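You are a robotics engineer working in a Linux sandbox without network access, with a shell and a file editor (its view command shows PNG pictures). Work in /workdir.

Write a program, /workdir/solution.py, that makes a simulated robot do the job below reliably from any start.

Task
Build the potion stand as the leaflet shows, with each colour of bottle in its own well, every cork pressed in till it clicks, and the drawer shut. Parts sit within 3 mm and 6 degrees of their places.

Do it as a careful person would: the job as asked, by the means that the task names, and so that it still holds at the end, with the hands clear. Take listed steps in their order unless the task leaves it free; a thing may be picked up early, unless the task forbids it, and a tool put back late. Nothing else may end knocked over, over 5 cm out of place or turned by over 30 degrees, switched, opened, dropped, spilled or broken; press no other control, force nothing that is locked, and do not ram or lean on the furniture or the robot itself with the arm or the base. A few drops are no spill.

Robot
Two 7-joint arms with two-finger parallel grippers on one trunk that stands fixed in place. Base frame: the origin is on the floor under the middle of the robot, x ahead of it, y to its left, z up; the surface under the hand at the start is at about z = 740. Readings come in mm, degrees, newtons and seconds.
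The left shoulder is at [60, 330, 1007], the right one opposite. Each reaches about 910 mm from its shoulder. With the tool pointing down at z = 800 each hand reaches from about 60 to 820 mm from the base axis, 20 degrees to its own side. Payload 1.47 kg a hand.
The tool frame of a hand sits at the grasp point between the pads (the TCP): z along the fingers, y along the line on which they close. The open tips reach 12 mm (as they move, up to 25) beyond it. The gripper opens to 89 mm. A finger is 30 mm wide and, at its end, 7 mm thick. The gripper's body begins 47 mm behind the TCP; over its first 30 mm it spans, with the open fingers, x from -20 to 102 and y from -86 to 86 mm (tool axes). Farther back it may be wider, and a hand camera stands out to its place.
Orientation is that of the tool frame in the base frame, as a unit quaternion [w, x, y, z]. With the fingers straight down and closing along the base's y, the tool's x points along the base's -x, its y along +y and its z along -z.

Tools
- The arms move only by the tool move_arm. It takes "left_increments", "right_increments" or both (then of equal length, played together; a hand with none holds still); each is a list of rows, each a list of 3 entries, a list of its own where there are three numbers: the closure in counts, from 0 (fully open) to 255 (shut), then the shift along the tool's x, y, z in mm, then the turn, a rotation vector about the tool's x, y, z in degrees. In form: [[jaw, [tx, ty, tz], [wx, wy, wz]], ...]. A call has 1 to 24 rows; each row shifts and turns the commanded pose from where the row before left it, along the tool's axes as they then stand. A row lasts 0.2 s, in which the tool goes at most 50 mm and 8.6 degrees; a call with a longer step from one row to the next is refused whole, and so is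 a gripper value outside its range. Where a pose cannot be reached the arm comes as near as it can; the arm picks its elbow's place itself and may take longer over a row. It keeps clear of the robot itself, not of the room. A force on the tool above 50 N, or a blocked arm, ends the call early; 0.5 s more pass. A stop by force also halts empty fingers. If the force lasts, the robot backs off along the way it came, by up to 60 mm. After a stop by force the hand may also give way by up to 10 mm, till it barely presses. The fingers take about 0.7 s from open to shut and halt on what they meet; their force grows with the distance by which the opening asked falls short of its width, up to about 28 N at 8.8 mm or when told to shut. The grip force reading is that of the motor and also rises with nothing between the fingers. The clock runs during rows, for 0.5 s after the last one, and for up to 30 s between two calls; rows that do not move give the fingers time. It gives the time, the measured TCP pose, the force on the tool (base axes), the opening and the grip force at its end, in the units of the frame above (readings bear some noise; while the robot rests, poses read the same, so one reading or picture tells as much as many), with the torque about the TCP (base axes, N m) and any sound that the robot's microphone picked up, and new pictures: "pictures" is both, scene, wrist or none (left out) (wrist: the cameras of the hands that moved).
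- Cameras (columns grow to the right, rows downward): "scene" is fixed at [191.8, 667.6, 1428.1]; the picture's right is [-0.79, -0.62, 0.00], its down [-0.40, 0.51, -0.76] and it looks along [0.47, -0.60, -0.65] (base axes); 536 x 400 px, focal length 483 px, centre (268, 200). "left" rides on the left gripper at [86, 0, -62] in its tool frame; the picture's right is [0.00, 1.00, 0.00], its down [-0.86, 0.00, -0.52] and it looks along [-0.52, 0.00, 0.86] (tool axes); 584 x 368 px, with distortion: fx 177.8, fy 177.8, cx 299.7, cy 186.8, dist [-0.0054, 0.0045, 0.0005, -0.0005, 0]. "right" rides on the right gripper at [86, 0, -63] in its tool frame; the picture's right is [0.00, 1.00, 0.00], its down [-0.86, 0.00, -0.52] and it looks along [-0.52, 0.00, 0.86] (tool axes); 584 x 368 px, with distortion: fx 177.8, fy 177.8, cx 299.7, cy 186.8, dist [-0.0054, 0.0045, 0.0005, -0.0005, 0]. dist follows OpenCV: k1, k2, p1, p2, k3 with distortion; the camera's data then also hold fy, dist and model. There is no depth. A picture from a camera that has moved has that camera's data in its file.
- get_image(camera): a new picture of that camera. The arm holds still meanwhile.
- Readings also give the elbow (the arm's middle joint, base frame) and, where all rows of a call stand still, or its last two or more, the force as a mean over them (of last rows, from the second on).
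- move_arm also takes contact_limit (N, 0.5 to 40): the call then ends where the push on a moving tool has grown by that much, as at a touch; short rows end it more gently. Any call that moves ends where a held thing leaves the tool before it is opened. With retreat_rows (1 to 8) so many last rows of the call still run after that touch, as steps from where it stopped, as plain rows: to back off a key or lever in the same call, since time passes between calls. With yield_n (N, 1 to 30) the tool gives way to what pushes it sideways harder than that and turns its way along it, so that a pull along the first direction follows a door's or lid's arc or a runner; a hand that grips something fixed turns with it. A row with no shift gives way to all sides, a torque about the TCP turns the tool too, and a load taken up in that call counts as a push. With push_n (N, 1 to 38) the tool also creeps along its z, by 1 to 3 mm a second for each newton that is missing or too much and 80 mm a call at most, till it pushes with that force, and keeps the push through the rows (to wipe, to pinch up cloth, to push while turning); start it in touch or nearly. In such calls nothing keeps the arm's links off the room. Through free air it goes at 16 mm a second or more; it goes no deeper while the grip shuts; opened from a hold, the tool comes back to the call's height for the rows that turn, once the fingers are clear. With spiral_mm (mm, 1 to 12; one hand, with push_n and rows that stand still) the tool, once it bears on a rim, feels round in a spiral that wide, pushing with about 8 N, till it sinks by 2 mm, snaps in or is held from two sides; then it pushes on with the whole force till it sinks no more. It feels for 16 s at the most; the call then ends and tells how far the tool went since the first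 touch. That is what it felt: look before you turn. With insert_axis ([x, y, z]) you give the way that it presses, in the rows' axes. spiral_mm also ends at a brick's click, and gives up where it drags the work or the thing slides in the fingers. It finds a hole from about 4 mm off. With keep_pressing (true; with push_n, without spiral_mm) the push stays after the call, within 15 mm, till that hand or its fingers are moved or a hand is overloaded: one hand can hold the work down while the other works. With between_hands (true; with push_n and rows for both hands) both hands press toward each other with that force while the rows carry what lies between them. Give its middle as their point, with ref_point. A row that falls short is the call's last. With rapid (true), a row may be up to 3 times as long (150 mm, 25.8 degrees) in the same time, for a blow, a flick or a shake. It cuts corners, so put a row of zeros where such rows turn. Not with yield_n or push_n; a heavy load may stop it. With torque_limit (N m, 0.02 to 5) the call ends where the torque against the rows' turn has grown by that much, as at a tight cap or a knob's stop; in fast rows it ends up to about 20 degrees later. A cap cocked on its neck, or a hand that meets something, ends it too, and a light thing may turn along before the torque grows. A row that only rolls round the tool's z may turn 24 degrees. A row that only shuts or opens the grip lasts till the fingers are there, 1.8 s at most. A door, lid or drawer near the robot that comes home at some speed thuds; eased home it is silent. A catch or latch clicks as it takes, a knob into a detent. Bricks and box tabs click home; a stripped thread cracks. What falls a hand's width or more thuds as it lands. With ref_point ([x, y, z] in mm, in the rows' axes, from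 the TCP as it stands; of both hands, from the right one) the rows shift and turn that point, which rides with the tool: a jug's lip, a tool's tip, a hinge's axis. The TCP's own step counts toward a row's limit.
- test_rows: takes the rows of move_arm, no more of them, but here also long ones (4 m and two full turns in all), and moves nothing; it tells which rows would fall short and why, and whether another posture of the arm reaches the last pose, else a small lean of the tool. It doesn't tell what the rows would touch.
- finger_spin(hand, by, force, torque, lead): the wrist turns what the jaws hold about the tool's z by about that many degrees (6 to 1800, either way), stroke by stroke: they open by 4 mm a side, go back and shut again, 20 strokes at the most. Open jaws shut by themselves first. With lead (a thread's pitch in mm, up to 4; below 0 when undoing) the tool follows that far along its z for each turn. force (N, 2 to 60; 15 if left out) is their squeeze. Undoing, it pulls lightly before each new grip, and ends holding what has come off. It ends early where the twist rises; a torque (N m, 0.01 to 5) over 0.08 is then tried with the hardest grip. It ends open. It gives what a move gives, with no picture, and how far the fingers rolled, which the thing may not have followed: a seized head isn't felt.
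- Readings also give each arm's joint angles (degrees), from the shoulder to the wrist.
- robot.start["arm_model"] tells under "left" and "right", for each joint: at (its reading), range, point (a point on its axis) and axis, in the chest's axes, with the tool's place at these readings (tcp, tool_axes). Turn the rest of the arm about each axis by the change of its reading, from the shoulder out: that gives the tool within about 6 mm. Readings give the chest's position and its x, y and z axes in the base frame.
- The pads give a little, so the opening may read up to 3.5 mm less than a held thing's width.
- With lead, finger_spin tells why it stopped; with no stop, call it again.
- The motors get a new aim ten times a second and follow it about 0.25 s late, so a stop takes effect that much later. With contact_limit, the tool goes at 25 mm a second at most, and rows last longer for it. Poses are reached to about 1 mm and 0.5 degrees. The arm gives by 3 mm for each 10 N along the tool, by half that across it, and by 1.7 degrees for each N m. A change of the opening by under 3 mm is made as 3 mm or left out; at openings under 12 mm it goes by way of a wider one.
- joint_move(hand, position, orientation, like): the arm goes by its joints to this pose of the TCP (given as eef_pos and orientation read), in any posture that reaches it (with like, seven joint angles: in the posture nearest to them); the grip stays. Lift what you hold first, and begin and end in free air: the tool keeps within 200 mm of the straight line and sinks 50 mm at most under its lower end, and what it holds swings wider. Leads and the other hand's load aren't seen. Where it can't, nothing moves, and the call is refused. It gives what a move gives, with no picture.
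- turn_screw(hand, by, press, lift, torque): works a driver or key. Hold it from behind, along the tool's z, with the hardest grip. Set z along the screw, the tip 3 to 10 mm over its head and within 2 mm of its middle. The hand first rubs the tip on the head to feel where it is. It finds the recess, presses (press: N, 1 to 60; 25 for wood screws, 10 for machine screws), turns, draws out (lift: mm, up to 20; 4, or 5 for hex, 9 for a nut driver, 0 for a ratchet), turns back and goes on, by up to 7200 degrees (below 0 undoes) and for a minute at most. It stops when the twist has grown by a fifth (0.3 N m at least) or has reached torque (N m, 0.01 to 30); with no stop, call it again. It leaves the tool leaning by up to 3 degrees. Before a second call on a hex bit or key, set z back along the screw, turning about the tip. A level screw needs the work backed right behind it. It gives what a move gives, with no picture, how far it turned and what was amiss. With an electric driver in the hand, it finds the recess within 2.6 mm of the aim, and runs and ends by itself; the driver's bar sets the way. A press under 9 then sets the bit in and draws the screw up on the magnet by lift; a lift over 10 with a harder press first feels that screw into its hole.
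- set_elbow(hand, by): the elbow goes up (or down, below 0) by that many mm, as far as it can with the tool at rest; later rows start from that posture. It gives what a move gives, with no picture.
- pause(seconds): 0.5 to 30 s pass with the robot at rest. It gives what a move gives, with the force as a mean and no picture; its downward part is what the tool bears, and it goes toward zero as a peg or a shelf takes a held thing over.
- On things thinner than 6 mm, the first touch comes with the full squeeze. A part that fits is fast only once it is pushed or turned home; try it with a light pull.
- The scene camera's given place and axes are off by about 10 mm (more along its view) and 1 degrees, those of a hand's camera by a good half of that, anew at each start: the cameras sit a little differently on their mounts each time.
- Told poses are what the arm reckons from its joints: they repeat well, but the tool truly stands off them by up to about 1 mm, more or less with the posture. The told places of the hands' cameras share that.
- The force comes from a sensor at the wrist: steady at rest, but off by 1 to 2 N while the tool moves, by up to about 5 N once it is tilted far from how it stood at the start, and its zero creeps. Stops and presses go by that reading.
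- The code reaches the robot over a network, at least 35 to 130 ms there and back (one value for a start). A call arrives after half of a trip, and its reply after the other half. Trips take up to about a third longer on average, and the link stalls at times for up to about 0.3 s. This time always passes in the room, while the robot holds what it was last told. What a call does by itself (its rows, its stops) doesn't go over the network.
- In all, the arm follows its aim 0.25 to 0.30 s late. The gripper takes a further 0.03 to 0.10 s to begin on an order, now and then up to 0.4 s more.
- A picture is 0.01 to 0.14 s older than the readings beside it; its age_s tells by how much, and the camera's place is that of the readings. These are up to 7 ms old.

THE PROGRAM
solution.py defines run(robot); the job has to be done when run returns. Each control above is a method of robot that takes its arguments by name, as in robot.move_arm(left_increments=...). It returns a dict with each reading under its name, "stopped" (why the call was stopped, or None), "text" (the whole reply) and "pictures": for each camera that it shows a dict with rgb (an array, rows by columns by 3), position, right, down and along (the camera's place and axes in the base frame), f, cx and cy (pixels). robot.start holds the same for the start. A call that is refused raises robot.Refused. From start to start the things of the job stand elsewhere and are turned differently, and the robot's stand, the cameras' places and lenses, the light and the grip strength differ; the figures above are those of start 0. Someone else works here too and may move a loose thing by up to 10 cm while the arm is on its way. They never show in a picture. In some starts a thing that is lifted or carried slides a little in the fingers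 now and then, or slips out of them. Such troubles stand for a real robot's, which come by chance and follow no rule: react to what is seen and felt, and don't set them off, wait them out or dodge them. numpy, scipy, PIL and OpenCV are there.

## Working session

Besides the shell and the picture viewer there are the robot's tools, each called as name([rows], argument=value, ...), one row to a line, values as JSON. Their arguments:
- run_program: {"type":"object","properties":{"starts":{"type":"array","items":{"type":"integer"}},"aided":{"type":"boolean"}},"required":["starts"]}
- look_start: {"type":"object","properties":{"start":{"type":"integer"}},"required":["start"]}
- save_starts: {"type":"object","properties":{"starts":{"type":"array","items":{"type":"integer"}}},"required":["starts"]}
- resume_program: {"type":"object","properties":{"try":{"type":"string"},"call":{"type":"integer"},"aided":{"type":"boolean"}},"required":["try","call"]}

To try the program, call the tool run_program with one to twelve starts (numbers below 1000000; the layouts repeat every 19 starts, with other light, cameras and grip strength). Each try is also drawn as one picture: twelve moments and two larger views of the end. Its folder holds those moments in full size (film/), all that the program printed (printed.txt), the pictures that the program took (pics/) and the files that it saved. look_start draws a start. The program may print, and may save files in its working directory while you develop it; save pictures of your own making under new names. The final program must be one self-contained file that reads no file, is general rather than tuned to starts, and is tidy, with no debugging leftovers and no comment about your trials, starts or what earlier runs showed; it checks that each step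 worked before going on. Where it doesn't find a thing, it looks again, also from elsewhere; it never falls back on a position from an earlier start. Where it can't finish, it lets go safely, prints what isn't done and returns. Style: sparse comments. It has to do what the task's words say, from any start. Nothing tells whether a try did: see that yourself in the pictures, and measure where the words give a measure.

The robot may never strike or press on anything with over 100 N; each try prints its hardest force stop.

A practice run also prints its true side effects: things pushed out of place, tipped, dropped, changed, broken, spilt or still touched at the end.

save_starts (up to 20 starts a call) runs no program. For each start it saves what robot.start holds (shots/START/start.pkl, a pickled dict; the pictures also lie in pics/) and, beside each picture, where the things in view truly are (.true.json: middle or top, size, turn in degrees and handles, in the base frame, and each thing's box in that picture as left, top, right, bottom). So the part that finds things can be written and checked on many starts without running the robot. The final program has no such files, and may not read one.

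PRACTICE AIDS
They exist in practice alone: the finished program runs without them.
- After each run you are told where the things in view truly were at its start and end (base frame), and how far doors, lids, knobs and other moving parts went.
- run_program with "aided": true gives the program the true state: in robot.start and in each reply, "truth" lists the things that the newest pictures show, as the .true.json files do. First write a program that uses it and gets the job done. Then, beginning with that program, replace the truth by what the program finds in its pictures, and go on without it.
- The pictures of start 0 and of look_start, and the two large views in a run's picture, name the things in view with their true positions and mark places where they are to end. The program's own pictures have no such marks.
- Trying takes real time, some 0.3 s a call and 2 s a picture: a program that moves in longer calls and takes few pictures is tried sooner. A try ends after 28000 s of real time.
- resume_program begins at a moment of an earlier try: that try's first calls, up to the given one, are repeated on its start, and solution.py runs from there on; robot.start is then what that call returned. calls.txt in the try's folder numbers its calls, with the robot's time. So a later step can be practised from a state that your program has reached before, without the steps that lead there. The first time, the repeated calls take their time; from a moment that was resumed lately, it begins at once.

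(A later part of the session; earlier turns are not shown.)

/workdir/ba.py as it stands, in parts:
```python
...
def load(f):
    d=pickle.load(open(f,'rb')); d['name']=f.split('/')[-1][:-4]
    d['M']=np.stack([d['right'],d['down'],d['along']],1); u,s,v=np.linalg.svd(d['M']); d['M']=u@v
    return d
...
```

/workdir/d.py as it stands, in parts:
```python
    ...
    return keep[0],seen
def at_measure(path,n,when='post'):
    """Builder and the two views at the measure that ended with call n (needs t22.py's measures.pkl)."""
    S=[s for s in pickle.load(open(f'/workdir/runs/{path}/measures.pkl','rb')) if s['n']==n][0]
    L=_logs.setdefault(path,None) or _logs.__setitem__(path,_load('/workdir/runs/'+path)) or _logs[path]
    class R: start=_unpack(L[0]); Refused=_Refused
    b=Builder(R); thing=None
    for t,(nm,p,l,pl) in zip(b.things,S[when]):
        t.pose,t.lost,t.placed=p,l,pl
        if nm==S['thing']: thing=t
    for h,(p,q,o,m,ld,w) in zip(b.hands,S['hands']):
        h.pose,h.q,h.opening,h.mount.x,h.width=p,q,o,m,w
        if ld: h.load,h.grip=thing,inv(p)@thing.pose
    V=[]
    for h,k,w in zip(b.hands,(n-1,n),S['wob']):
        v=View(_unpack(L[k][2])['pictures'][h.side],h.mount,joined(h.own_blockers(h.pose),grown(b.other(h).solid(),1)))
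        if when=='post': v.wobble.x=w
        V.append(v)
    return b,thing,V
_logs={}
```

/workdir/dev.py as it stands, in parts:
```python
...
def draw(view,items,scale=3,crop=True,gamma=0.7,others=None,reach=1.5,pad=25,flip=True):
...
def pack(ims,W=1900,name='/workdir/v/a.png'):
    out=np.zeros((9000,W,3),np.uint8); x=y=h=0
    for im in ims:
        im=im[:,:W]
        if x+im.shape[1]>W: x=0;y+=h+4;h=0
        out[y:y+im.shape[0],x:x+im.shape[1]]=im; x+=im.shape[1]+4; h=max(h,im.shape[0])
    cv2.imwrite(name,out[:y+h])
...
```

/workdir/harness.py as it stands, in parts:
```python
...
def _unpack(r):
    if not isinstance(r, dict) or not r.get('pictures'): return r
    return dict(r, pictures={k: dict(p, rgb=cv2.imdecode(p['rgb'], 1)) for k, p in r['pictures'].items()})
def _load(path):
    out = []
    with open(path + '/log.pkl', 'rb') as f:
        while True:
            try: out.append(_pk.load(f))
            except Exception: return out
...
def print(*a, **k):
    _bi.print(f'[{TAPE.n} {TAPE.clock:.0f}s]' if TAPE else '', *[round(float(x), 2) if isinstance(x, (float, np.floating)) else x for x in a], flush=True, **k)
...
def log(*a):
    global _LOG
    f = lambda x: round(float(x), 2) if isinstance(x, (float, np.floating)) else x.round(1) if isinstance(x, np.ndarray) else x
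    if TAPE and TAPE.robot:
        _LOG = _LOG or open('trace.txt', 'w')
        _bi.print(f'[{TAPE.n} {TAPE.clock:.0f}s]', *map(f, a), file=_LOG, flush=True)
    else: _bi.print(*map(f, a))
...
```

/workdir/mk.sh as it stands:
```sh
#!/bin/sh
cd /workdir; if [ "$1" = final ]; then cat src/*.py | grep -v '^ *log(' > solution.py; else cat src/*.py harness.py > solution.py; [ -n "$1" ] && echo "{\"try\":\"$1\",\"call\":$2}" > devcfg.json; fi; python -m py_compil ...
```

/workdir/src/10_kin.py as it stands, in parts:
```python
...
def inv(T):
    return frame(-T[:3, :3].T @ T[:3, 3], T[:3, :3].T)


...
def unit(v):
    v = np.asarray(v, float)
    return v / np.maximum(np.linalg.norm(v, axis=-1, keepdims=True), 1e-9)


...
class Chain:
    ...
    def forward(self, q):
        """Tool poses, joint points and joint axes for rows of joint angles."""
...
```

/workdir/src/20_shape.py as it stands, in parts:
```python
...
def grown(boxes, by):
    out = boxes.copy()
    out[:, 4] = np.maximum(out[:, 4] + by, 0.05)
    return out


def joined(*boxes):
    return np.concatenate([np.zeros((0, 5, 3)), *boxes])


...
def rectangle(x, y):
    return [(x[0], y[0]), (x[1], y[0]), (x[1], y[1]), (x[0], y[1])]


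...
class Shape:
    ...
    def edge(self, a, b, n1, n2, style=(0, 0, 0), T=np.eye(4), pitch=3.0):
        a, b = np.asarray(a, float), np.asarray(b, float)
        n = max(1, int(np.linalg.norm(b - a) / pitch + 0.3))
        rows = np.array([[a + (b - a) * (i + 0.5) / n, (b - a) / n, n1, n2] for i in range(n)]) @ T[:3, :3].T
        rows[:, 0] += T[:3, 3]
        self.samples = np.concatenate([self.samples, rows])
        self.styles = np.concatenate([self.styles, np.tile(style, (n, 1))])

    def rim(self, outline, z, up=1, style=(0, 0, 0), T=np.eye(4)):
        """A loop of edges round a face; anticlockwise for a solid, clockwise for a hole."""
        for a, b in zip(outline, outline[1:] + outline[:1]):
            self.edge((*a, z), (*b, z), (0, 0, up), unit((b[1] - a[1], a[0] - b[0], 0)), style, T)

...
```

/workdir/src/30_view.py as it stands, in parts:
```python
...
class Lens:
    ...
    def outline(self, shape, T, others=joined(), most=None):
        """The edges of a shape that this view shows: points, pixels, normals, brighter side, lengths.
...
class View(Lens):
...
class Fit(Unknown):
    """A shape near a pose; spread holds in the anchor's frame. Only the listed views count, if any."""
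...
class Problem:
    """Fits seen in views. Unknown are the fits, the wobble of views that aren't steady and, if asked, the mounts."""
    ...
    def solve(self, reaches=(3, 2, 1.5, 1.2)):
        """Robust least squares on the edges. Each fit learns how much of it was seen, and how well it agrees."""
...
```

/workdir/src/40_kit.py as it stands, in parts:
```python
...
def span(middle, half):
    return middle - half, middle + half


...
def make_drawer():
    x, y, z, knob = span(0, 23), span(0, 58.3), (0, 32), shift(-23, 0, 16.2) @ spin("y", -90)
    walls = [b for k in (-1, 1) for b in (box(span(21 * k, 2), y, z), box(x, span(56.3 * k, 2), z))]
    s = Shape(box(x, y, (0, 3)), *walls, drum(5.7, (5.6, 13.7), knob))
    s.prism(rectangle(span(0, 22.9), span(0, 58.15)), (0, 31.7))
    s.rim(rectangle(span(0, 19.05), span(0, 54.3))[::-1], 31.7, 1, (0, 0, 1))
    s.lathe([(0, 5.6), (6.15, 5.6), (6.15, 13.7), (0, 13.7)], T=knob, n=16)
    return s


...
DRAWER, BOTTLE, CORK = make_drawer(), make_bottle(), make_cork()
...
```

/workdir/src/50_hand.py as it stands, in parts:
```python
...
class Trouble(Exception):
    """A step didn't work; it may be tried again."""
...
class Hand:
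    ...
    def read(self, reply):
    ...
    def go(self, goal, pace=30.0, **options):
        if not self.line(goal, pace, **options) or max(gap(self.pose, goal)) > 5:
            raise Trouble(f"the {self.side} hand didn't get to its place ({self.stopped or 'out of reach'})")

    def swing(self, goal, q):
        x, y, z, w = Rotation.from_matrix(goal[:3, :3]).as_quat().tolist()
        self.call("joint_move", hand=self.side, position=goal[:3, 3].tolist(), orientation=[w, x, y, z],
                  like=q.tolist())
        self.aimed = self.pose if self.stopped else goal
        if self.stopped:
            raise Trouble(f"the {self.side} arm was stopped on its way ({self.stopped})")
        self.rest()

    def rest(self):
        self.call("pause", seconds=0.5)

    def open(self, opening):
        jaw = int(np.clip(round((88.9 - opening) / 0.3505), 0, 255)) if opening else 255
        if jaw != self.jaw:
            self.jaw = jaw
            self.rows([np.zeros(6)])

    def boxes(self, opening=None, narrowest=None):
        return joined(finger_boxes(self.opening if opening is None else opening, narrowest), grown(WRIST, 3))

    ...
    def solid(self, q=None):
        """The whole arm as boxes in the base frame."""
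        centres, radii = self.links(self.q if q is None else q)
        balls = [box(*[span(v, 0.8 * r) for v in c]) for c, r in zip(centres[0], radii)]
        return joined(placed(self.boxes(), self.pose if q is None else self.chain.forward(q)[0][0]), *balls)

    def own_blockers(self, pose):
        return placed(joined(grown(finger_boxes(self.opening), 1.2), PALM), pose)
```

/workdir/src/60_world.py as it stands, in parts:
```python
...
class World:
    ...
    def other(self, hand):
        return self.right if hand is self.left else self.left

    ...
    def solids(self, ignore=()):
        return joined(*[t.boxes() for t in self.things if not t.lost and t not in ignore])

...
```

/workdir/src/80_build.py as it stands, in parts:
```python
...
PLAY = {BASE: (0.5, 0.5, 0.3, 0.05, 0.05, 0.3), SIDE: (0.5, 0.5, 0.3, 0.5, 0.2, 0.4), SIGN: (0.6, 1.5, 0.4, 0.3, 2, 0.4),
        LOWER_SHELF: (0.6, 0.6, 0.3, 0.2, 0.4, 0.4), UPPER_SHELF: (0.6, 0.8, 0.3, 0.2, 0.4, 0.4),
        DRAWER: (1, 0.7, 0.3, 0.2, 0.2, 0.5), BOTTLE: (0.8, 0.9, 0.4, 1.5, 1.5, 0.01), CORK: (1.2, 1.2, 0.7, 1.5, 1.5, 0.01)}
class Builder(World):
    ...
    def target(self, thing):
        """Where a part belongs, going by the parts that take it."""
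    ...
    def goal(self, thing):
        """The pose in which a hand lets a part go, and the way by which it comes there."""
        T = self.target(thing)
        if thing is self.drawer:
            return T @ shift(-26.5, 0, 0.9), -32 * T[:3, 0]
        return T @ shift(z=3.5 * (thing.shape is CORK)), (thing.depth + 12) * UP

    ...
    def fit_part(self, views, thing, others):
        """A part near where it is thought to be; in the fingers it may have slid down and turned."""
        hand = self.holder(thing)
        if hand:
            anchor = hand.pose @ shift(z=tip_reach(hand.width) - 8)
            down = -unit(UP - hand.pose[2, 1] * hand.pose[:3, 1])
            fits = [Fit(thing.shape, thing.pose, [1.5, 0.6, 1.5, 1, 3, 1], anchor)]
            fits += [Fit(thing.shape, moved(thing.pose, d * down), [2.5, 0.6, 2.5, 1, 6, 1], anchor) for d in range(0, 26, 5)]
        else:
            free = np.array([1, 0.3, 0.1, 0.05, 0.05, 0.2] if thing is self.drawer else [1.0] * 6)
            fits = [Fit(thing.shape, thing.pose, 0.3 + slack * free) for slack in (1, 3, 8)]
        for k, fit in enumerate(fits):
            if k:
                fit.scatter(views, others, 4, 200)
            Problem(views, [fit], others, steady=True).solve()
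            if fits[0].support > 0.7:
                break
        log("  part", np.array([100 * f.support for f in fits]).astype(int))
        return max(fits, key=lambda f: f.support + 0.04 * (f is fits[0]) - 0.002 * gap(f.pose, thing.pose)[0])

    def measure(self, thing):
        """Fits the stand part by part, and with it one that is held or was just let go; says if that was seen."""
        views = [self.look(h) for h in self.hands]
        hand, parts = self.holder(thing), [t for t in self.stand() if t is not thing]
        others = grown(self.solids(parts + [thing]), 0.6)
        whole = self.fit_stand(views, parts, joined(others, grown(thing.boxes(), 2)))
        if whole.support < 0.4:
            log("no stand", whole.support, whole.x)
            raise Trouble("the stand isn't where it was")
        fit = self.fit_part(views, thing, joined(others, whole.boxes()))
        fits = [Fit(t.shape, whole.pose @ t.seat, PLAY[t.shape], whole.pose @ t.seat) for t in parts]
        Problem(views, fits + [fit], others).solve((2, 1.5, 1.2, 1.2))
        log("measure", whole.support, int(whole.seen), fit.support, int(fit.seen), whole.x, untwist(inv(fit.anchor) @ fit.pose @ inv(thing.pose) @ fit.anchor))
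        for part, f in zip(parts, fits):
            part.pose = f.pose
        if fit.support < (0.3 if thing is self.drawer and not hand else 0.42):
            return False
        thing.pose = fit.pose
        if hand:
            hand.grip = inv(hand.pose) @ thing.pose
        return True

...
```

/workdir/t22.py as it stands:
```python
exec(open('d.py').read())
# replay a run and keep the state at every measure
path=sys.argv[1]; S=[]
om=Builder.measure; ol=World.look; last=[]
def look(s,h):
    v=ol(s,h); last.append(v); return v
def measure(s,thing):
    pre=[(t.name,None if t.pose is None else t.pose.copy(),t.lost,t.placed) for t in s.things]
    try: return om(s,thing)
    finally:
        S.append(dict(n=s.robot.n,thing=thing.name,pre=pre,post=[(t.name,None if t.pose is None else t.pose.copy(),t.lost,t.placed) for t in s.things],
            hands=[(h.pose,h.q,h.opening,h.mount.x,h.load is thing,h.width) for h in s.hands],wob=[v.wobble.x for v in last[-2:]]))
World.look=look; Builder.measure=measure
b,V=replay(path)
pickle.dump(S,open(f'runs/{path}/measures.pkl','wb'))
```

run_program(starts=[4,1])

```text
start 4: the program ran to its end; ended at 602 s after 378 calls; force stops 0; side effects: shelf kit bottle1 is still touched; picture: runs/016_start4/film.png
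truly, at the start (base frame, mm): potion stand base middle [632.0, 23.0, 757.0], turned -90.0 degrees; stepped side middle [662.0, 158.0, 830.0], turned 0.0 degrees; stepped side middle [663.0, -112.0, 830.0], turned 0.0 degrees; three-well shelf middle [488.0, -237.0, 760.0], turned -90.0 degrees; two-well shelf middle [563.0, -237.0, 760.0], turned -90.0 degrees; potions sign middle [713.0, -232.0, 766.0], turned -90.0 degrees; herb drawer middle [638.0, -232.0, 762.0], turned -90.0 degrees; potion bottle middle [438.0, 343.0, 769.0], turned -179.0 degrees; potion bottle middle [720.0, 216.0, 769.0], turned -12.0 degrees; potion bottle middle [570.0, 416.0, 751.0], turned 176.0 degrees; potion bottle middle [449.0, 185.0, 769.0], turned -175.0 degrees; potion bottle middle [557.0, 145.0, 769.0], turned 36.0 degrees; cork middle [505.0, 357.0, 753.0], turned -61.0 degrees; cork middle [438.0, 147.0, 753.0], turned -66.0 degrees; cork middle [700.0, 404.0, 747.0], turned 59.0 degrees; cork middle [492.0, 236.0, 753.0], turned -17.0 degrees
truly, at the end (base frame, mm): potion stand base middle [633.0, 23.0, 757.0], turned -90.0 degrees; stepped side middle [634.0, 85.0, 836.0], turned 0.0 degrees; stepped side middle [633.0, -39.0, 836.0], turned 0.0 degrees; three-well shelf middle [605.0, 23.0, 799.0], turned 90.0 degrees; two-well shelf middle [647.0, 23.0, 839.0], turned -91.0 degrees; potions sign middle [676.0, 22.0, 917.0], turned -90.0 degrees; herb drawer middle [599.0, 23.0, 776.0], turned -90.0 degrees; potion bottle middle [438.0, 343.0, 769.0], turned -179.0 degrees; potion bottle middle [319.0, 397.0, 1045.0], turned 163.0 degrees; potion bottle middle [570.0, 416.0, 751.0], turned 176.0 degrees; cork middle [505.0, 357.0, 753.0], turned -61.0 degrees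; cork middle [438.0, 147.0, 753.0], turned -66.0 degrees; cork middle [700.0, 404.0, 747.0], turned 59.0 degrees; cork middle [492.0, 236.0, 753.0], turned -17.0 degrees; cork middle [462.0, 95.0, 753.0], turned 88.0 degrees; folded orange t-shirt middle [595.0, -572.0, 771.0], turned -89.0 degrees
[367 590s] joint_move was refused: it found no way there; nothing moved
[368 590s] joint_move was refused: it found no way there; nothing moved
[369 590s] joint_move was refused: it found no way there; nothing moved
[370 590s] joint_move was refused: it found no way there; nothing moved
[371 590s] joint_move was refused: it found no way there; nothing moved
[372 590s] joint_move was refused: it found no way there; nothing moved
[373 590s] joint_move was refused: it found no way there; nothing moved
[374 590s] joint_move was refused: it found no way there; nothing moved
[378 602s] not done: ['green bottle', 'red bottle', 'blue bottle', 'cork of the yellow bottle', 'cork of the pink bottle', 'cork of the green bottle', 'cork of the red bottle', 'cork of the blue bottle']
[378 602s] real time 608.77 cpu 80.91

start 1: the program ran to its end; ended at 575 s after 350 calls; force stops 0; side effects: none; picture: runs/016_start1/film.png
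truly, at the start (base frame, mm): potion stand base middle [578.0, -104.0, 757.0], turned -88.0 degrees; stepped side middle [603.0, 32.0, 830.0], turned 2.0 degrees; stepped side middle [612.0, -238.0, 830.0], turned 2.0 degrees; three-well shelf middle [442.0, -369.0, 760.0], turned -88.0 degrees; two-well shelf middle [517.0, -366.0, 760.0], turned -88.0 degrees; potions sign middle [667.0, -356.0, 766.0], turned -88.0 degrees; herb drawer middle [592.0, -358.0, 762.0], turned -88.0 degrees; potion bottle middle [643.0, 208.0, 769.0], turned 179.0 degrees; potion bottle middle [538.0, 78.0, 769.0], turned -100.0 degrees; potion bottle middle [375.0, 215.0, 769.0], turned 54.0 degrees; potion bottle middle [550.0, 239.0, 769.0], turned 75.0 degrees; potion bottle middle [389.0, 54.0, 769.0], turned -112.0 degrees; cork middle [448.0, 163.0, 753.0], turned 129.0 degrees; cork middle [479.0, 3.0, 753.0], turned -4.0 degrees; cork middle [354.0, 263.0, 747.0], turned -66.0 degrees; cork middle [501.0, 136.0, 753.0], turned 77.0 degrees
truly, at the end (base frame, mm): potion stand base middle [577.0, -104.0, 757.0], turned -88.0 degrees; stepped side middle [575.0, -41.0, 836.0], turned 2.0 degrees; stepped side middle [580.0, -165.0, 836.0], turned 2.0 degrees; three-well shelf middle [550.0, -104.0, 799.0], turned -88.0 degrees; two-well shelf middle [591.0, -103.0, 839.0], turned -88.0 degrees; potions sign middle [620.0, -102.0, 917.0], turned -88.0 degrees; herb drawer middle [543.0, -105.0, 776.0], turned -88.0 degrees; potion bottle middle [643.0, 208.0, 769.0], turned 179.0 degrees; potion bottle middle [538.0, 78.0, 769.0], turned -100.0 degrees; potion bottle middle [375.0, 215.0, 769.0], turned 54.0 degrees; potion bottle middle [550.0, 239.0, 769.0], turned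 75.0 degrees; potion bottle middle [389.0, 54.0, 769.0], turned -112.0 degrees; cork middle [449.0, 164.0, 754.0], turned 40.0 degrees; cork middle [487.0, 34.0, 753.0], turned 179.0 degrees; cork middle [354.0, 263.0, 747.0], turned -66.0 degrees; cork middle [500.0, 136.0, 754.0], turned 167.0 degrees
[277 421s] the drawer doesn't sit right
[350 575s] not done: ['drawer', 'yellow bottle', 'pink bottle', 'green bottle', 'red bottle', 'blue bottle', 'cork of the yellow bottle', 'cork of the pink bottle', 'cork of the green bottle', 'cork of the red bottle', 'cork of the blue bottle']
[350 575s] real time 579.74 cpu 94.34
```

```bash
cd /workdir && cat > tr.sh <<'EOF'
#!/bin/sh
# tr.sh RUN [from-call] [to-call] : compact trace
awk -v a=${2:-0} -v b=${3:-99999} '{n=substr($1,2)+0} n>=a && n<=b' /workdir/runs/$1/trace.txt | sed -E 's/ +/ /g; s/\[ /[/g; s/ \]/]/g; s/-0\. /0 /g; s/-0\.\]/0]/g; s/([0-9])\. /\1 /g; s/([0-9])\.\]/\1]/g' | cut -c1-170
EOF
chmod +x tr.sh; ./tr.sh 016_start4 64 | grep -v 'confirm\|closed\|  *part\|measure\|short'; ./tr.sh 016_start1 250 300
```

```text
[70 120s] stock [0.86, 0.93, 0.84, 0.85, 0.92, 0.92, 0.81] [632.8 22 745.8]
[70 120s] found drawer [644.7 -232.7 746.2] [0 0 1] 0.82 0.39
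[70 120s] found yellow bottle [450.1 185 745.9] [0 0 1] 0.69 0.46
[70 120s] found pink bottle [557.7 143.9 745.9] [0 0 1] 0.81 0.62
[70 120s] found green bottle [720.4 215.1 746.1] [0 0 1] 0.83 0.59
[70 120s] found red bottle [438.9 342.8 745.8] [0 0 1] 0.8 0.48
[70 120s] found blue bottle [568.3 392.8 751.8] [0.1 1 0] 0.7 0.5
[70 120s] found cork of the yellow bottle [493.4 238 752.4] [-0.3 -1 0] 0.76 0.61
[70 120s] found cork of the pink bottle [503.8 355.1 752.3] [0.9 0.5 -0.1] 0.76 0.56
[70 120s] found cork of the green bottle [461.2 94 752.4] [1 0 0] 0.68 0.5
[70 120s] found cork of the red bottle [440.1 147.2 752.8] [-0.9 -0.4 0] 0.64 0.4
[70 120s] found cork of the blue bottle [698.2 403.9 746.5] [0.8 -0.6 0] 0.68 0.3
[70 120s] pick left side l tilt25 az-0 cam-0.4 room8.0 +16
[79 166s] insert l tilt25 az-0 cam-0.4 room8.0 +9
[81 170s] watch 2.1 [14.7 38.7 0 74.8 34.3 79.1 -25.8]
[92 184s] peck [-0.1 -0.5 7 -0.1 0 -0.2] [0 0.3 -0.1] True
[95 189s] peck [-0.3 0.1 0.7 -0.1 -0.2 -0.2] [-1.7 0.7 3] False
[101 192s] sits left side [0.1 0.1 0.4 -0.1 -0.3 -0.3]
[101 192s] pick right side r tilt25 az-0 cam-0.4 room8.0 +16
[111 207s] insert r tilt25 az0 cam-0.4 room8.0 +9
[116 218s] watch 2.1 [10.8 36.8 0 77.8 33.3 80.3 -29.4]
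[126 230s] peck [-0.8 -0.4 7.9 -0.2 0.2 -0.1] [0.7 0.2 -0.4] True
[129 235s] peck [-0.6 0.3 0.8 -0.2 0 -0.1] [-1 -0.7 3] False
[135 239s] sits right side [0.2 0.1 0.4 -0.1 -0.2 -0.1]
[135 239s] pick three-well shelf r tilt0 az-113 cam0.0 room8.0 +16
[144 256s] insert r tilt0 az-98 cam-0.0 room8.0 +9
[150 269s] watch 3.48 [59.5 8.4 0 149.3 76.7 -46.5 -116.8]
[164 294s] peck [0 -0.7 0.6 0.1 0 -0.1] [-0.4 -0.2 2.7] False
[170 298s] sits three-well shelf [0.3 0.2 0.4 0 0.3 0]
[170 298s] pick two-well shelf r tilt0 az-50 cam0.0 room5.1 +16
[180 314s] insert r tilt0 az-11 cam0.0 room2.0 +9
[184 320s] watch 1.94 None
[193 330s] peck [0.4 0.7 0.4 0 0.2 -0.1] [0.1 0 1.6] False
[199 333s] sits two-well shelf [0.4 0.7 0 0.1 0.1 0]
[199 333s] pick sign r tilt12 az91 cam-0.2 room8.0 +16
[209 348s] insert r tilt12 az89 cam-0.2 room8.0 +9
[212 354s] watch 3.52 [1.2 37.5 0 109.2 -84.1 -64.5 125]
[228 387s] peck [0.1 -0.2 0.1 -0.1 -0.3 0.1] [0.2 0.4 3.1] False
[234 391s] sits sign [0.2 0.5 0.1 0.2 0.1 0.1]
[234 391s] pick drawer r tilt0 az-55 cam0.0 room8.0 +16
[243 405s] insert r tilt0 az-14 cam0.0 room7.7 +9
[251 418s] watch 3.61 [-3.3 30.7 0 131.6 -63.9 -45.4 -70.5]
[264 439s] peck [1 -0.3 0 0 -0.1 0] [0.2 0.4 -0.3] False
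[268 443s] shove r tilt35 az-1 cam0.6 room8.0 +2
[273 453s] pushed [-0.3 0.3 -0.1] [-2.7 0.7 0.2] None []
[278 457s] sits drawer [-0.1 0 -0.1 -0.1 -0.3 0]
[278 457s] pick yellow bottle l tilt20 az103 cam-0.3 room8.0 +16
[293 480s] insert l tilt20 az-0 cam-0.3 room8.0 +9
[297 487s] watch 2.36 [5.4 48.7 0 65 48.3 94.7 -33.4]
[308 502s] peck [-0.1 -0.4 -0.3 0.1 0 0.1] [-0.9 0.5 2] False
[314 506s] sits yellow bottle [0.5 0.2 -0.4 0.4 -1.2 -0.1]
[314 506s] pick pink bottle r tilt45 az40 cam0.7 room8.0 +16
[329 534s] insert r tilt45 az40 cam0.7 room3.4 +9
[335 544s] watch 2.81 [11.8 16.3 0 115.2 49.5 40.9 -96.6]
[346 561s] peck [0.4 -0.1 0 0 0.1 -0.2] [-0.5 0.9 1.9] False
[352 565s] sits pink bottle [-0.4 0.1 -0.1 -0.2 0.7 -0.1]
[352 565s] pick green bottle l tilt45 az-22 cam0.7 room8.0 +16
[360 578s] insert l tilt45 az20 cam0.7 room3.5 +9
[367 590s] TROUBLE joint_move was refused: it found no way there; nothing moved
[367 590s] insert l tilt45 az20 cam0.7 room3.4 +9
[368 590s] TROUBLE joint_move was refused: it found no way there; nothing moved
[368 590s] insert l tilt45 az20 cam0.7 room3.4 +9
[369 590s] TROUBLE joint_move was refused: it found no way there; nothing moved
[369 590s] insert l tilt45 az20 cam0.7 room3.4 +9
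[370 590s] TROUBLE joint_move was refused: it found no way there; nothing moved
[370 590s] insert l tilt45 az20 cam0.7 room3.4 +9
[371 590s] TROUBLE joint_move was refused: it found no way there; nothing moved
[371 590s] insert l tilt45 az20 cam0.7 room3.4 +9
[372 590s] TROUBLE joint_move was refused: it found no way there; nothing moved
[372 590s] insert l tilt45 az20 cam0.7 room3.4 +9
[373 590s] TROUBLE joint_move was refused: it found no way there; nothing moved
[373 590s] insert l tilt45 az20 cam0.7 room3.4 +9
[374 590s] TROUBLE joint_move was refused: it found no way there; nothing moved
[258 393s] pushed [0.3 -0.4 0] [-1.2 -0.6 0.9] None []
[263 396s] part [57 65 66]
[263 396s] measure 0.71 309 0.66 90 [1 -0.3 -0.2 0 0 0] [3.3 0.5 2 -0.1 0.2 0.6]
[263 396s] sits drawer [2.1 0.9 3.1 -0.1 0.4 0.5]
[263 396s] watch 6.11 [61.8 69.5 0 35.7 137.7 -67.4 -30.8]
[270 410s] part [47 53 70]
[270 410s] measure 0.78 983 0.71 94 [0.1 -0.3 0.4 0 0.1 0] [-1.3 -1.2 1.2 0.2 2.4 -0.3]
[270 410s] sits drawer [0.4 0 3.7 0.2 2.6 0.2]
[271 412s] watch 4.29 [-28.8 44.1 0 134.3 -77.3 -71.6 -88.4]
[277 421s] part [60 60 61]
[277 421s] measure 0.78 1702 0.67 169 [-0.2 -0.1 0.6 0 0.1 0.1] [0.2 0.2 -0.9 0 0.1 0]
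[277 421s] sits drawer [0.8 0.5 2.5 0.2 2.6 0.2]
[277 421s] TROUBLE the drawer doesn't sit right
[277 421s] pick cork of the red bottle l tilt0 az0 cam0.0 room1.9 +16
[285 438s] confirm 0.66 42 [0.3 0.1 0 0 0 -2.9]
[288 442s] closed 14.8 14.6 [-0.4 -0.1 0 -0.2 0 0.1]
[289 443s] set down l tilt0 az90 cam0.0 room1.9 +9 [486 35 753]
```

```bash
cd /workdir && rm -f v/a.png && python - <<'EOF'
s=open('d.py').read()
s=s[:s.index("def at_measure")]
s+='''_logs={}
def getlog(path):
    if path not in _logs: _logs[path]=_load('/workdir/runs/'+path)
    return _logs[path]
def states(path):
    out=[]
    with open(f'/workdir/runs/{path}/states.pkl','rb') as f:
        while True:
            try: out.append(pickle.load(f))
            except Exception: return out
def at(path,n,when='post',kind=None):
    """Builder, thing and views at the last measure/look up to call n."""
    S=[s for s in states(path) if s['n']<=n and kind in (None,s['kind'])][-1]; L=getlog(path); n=S['n']
    class R: start=_unpack(L[0]); Refused=_Refused
    b=Builder(R); by={t.name:t for t in b.things}
    for t,(nm,p,l,pl) in zip(b.things,S[when]): t.pose,t.lost,t.placed,t.done=p,l,pl,pl
    for h,(p,q,o,m,ld,w),wh in zip(b.hands,S['hands'],S['white']):
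        h.pose,h.aimed,h.q,h.opening,h.mount.x,h.width,h.white=p,p,q,o,m,w,wh
        if ld: h.load,h.grip=by[ld],inv(p)@by[ld].pose
    V=[]
    for k,w in zip((n-1,n),S['wob']) if S['kind']=='measure' else [(n,np.zeros(6))]:
        h=getattr(b,L[k][1]['camera'])
        v=View(_unpack(L[k][2])['pictures'][h.side],h.mount,joined(h.own_blockers(h.pose),grown(b.other(h).solid(),1))); v.white=h.white
        if when=='post': v.wobble.x=w
        V.append(v)
    return b,by.get(S['thing']),V
'''
open('d.py','w').write(s)
EOF
python - <<'EOF'
exec(open('d.py').read())
ims=[]
for n in (263,277):
    b,t,V=at('016_start1',n)
    for v in V:
        im=draw(v,[(DRAWER,b.target(t))],5,pad=8,others=b.solids([t]),gamma=0.55) if len(v.outline(DRAWER,b.target(t),b.solids([t]))[0])>10 else None
        if im is not None: ims.append(im)
pack(ims,1700)
L=getlog('016_start4')
for n in range(360,368):
    nm,k,r=L[n]; _bi.print(n,nm,{a:np.round(b,2) if a in('position','orientation','like') else '' for a,b in k.items()}, r if isinstance(r,str) else (r.get('left_eef_pos'),r.get('left_joint angles')))
_bi.print(L[366][2]['right_eef_pos'],L[366][2]['right_joint angles'])
EOF
```

```text
360 move_arm {'left_increments': ''} ([704.9, 222.8, 809.2], [-3.7, 38.5, 3.6, 114.7, -42.8, -21.0, 23.6])
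361 move_arm {'right_increments': ''} ([705.2, 222.4, 809.2], [-3.6, 38.6, 3.7, 114.6, -42.8, -21.0, 23.5])
362 joint_move {'hand': '', 'position': array([ 662.74, -378.56, 1171.88]), 'orientation': array([-0.12,  0.66, -0.56,  0.49]), 'like': array([ 13.17,  -7.06, -13.97, 115.05, -62.16,  26.23, 125.02])} ([705.1, 222.5, 809.3], [-3.7, 38.5, 3.7, 114.7, -42.8, -21.1, 23.5])
363 pause {'seconds': ''} ([705.1, 222.5, 809.3], [-3.6, 38.6, 3.6, 114.7, -42.8, -21.1, 23.5])
364 joint_move {'hand': '', 'position': array([ 320.3, -396. , 1067. ]), 'orientation': array([ 0.  , -0.26,  0.97,  0.  ]), 'like': array([-14.22, -41.52,  -0.01, 135.64,  -0.01,  85.88, 135.76])} ([705.1, 222.5, 809.3], [-3.6, 38.6, 3.7, 114.7, -42.8, -21.1, 23.5])
365 pause {'seconds': ''} ([705.1, 222.4, 809.3], [-3.6, 38.6, 3.7, 114.7, -42.8, -21.1, 23.5])
366 move_arm {'left_increments': ''} ([634.6, 223.2, 868.8], [-5.1, 20.7, 4.4, 132.0, -44.8, -21.1, 25.8])
367 joint_move {'hand': '', 'position': array([ 549.  ,   16.41, 1048.47]), 'orientation': array([-0.07,  0.91,  0.16,  0.38]), 'like': array([ 39.09,   5.45,   6.31, 108.82, -51.72,  55.91,  91.57])} it found no way there; nothing moved
[320.1, -395.7, 1066.6] [-14.7, -41.5, 0.2, 135.7, 0.3, 85.8, 135.6]
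```

View /workdir/v/a.png

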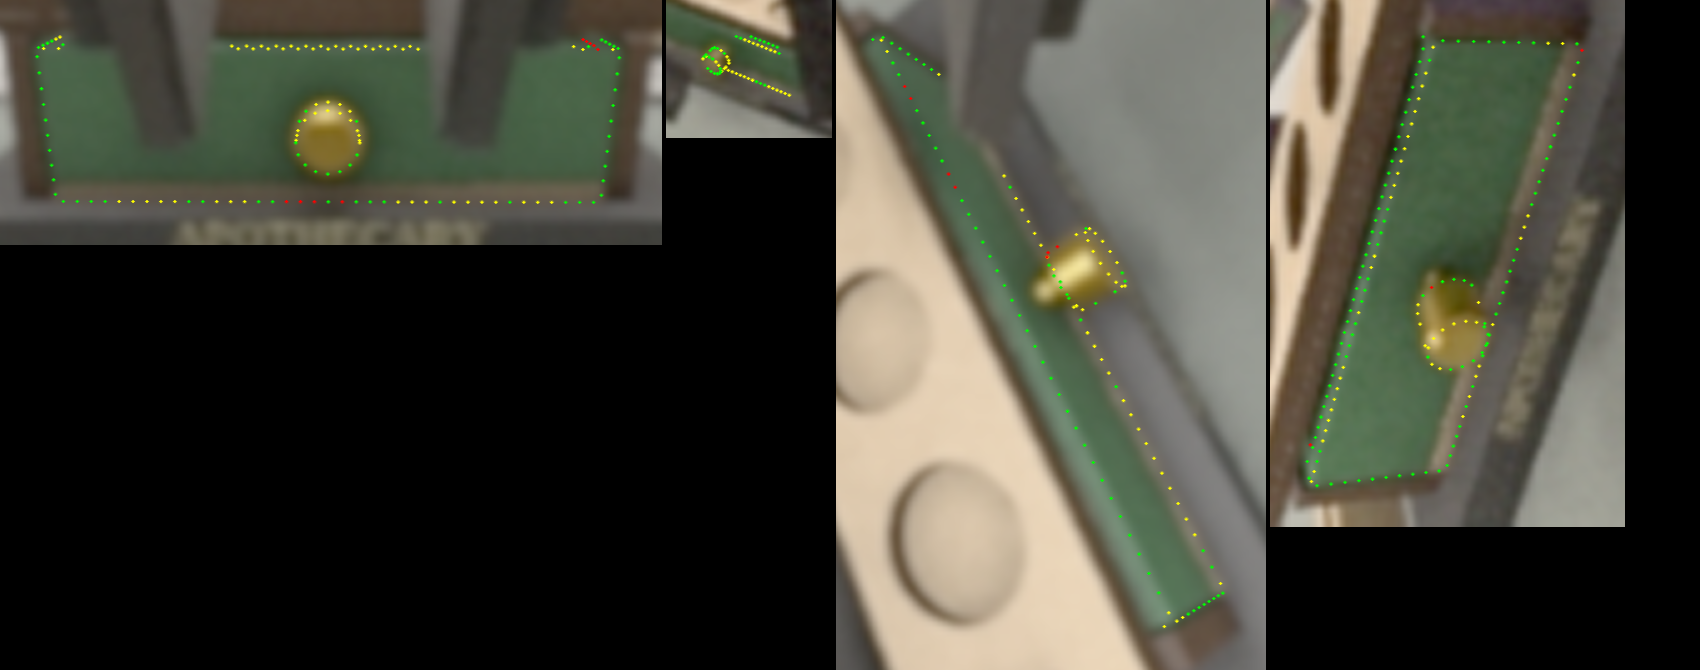

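```bash
cd /workdir && python - <<'EOF'
exec(open('d.py').read())
for z in (3,3.5,4,4.5,5):
    out=[]
    for path,n in (('016_start1',263),('016_start1',270),('016_start1',277),('016_start4',278)):
        b,t,V=at(path,n); s=make_drawer(); o=rectangle(span(0,22.9),span(0,58.15))
        for a,c in zip(o,o[1:]+o[:1]):
            nn=unit((c[1]-a[1],a[0]-c[0],0)); s.edge((*a,z),(*c,z),nn,nn)
        f=Fit(s,b.target(t),[1,.5,.3,.2,.2,.3]); Problem(V,[f],grown(b.solids([t]),.6),steady=True).solve()
        out.append((round(f.support,2),f.x[[0,2]].round(1).tolist()))
    _bi.print(z,out)
EOF
```

```text
3 [(0.67, [-0.2, 0.8]), (0.56, [-0.1, -0.0]), (0.63, [0.0, 0.0]), (0.75, [0.1, -0.1])]
3.5 [(0.66, [-0.5, 0.5]), (0.6, [-0.0, -0.1]), (0.69, [0.1, 0.1]), (0.81, [0.1, -0.0])]
4 [(0.64, [-0.5, 0.0]), (0.64, [0.1, -0.0]), (0.75, [0.1, 0.1]), (0.85, [-0.0, -0.0])]
4.5 [(0.7, [-0.5, -0.5]), (0.68, [0.1, -0.0]), (0.77, [0.0, -0.1]), (0.86, [-0.1, -0.2])]
5 [(0.65, [-0.8, -0.7]), (0.72, [0.1, -0.0]), (0.75, [0.0, -0.3]), (0.85, [-0.2, -0.3])]
```

```bash
cd /workdir && python - <<'EOF'
p='src/40_kit.py'; s=open(p).read()
s=s.replace('''    s.rim(rectangle(span(0, 19.05), span(0, 54.3))[::-1], 31.7, 1, (0, 0, 1))
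''','''    s.rim(rectangle(span(0, 22.9), span(0, 58.15)), 4.2, 0)
    s.rim(rectangle(span(0, 19.05), span(0, 54.3))[::-1], 31.7, 1, (0, 0, 1))
''')
open(p,'w').write(s)
p='src/20_shape.py'; s=open(p).read()
s=s.replace('''        """A loop of edges round a face; anticlockwise for a solid, clockwise for a hole."""
        for a, b in zip(outline, outline[1:] + outline[:1]):
            self.edge((*a, z), (*b, z), (0, 0, up), unit((b[1] - a[1], a[0] - b[0], 0)), style, T)''',
'''        """A loop of edges round a face; anticlockwise for a solid, clockwise for a hole. With no up it is painted."""
        for a, b in zip(outline, outline[1:] + outline[:1]):
            wall = unit((b[1] - a[1], a[0] - b[0], 0))
            self.edge((*a, z), (*b, z), (0, 0, up) if up else wall, wall, style, T)''')
open(p,'w').write(s)
p='src/50_hand.py'; s=open(p).read()
old=s[s.index("    def swing(self"):s.index("    def rest(self")]
new='''    def swing(self, goal, q):
        """By the joints; where the arm finds no way itself, in short straight legs along the same path."""
        x, y, z, w = Rotation.from_matrix(goal[:3, :3]).as_quat().tolist()
        for legs in 0, int(np.abs(q - self.q).max() / 15) + 1:
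            for pose in self.chain.forward(np.linspace(self.q, q, legs + 1))[0][1:]:
                self.go(pose)
            with suppress(self.robot.Refused):
                self.read(self.robot.joint_move(hand=self.side, position=goal[:3, 3].tolist(), orientation=[w, x, y, z],
                                                like=q.tolist()))
                self.aimed = self.pose if self.stopped else goal
                if self.stopped:
                    raise Trouble(f"the {self.side} arm was stopped on its way ({self.stopped})")
                return self.rest()
            log("REFUSED", self.side, self.q, q)
        return self.go(goal)

'''
s=s.replace(old,new)
open(p,'w').write(s)
p='src/80_build.py'; s=open(p).read()
s=s.replace('''            free = np.array([1, 0.3, 0.1, 0.05, 0.05, 0.2] if thing is self.drawer else [1.0] * 6)
            fits = [Fit(thing.shape, thing.pose, 0.3 + slack * free) for slack in (1, 3, 8)]''',
'''            free = np.array([1, 0.1, 0, 0, 0, 0.1] if thing is self.drawer else [1.0] * 6)
            fits = [Fit(thing.shape, self.target(thing), 0.1 + slack * free) for slack in (1, 3, 8)]''')
s=s.replace('''        fit = self.fit_part(views, thing, joined(others, whole.boxes()))
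        fits = [Fit(t.shape, whole.pose @ t.seat, PLAY[t.shape], whole.pose @ t.seat) for t in parts]
''','''        for part in parts:
            part.pose = whole.pose @ part.seat
        fit = self.fit_part(views, thing, joined(others, whole.boxes()))
        fits = [Fit(t.shape, t.pose, PLAY[t.shape], t.pose) for t in parts]
''')
s=s.replace("(0.3 if thing is self.drawer and not hand else 0.42)","0.42")
open(p,'w').write(s)
EOF
./mk.sh
```

```text
(no output)
```

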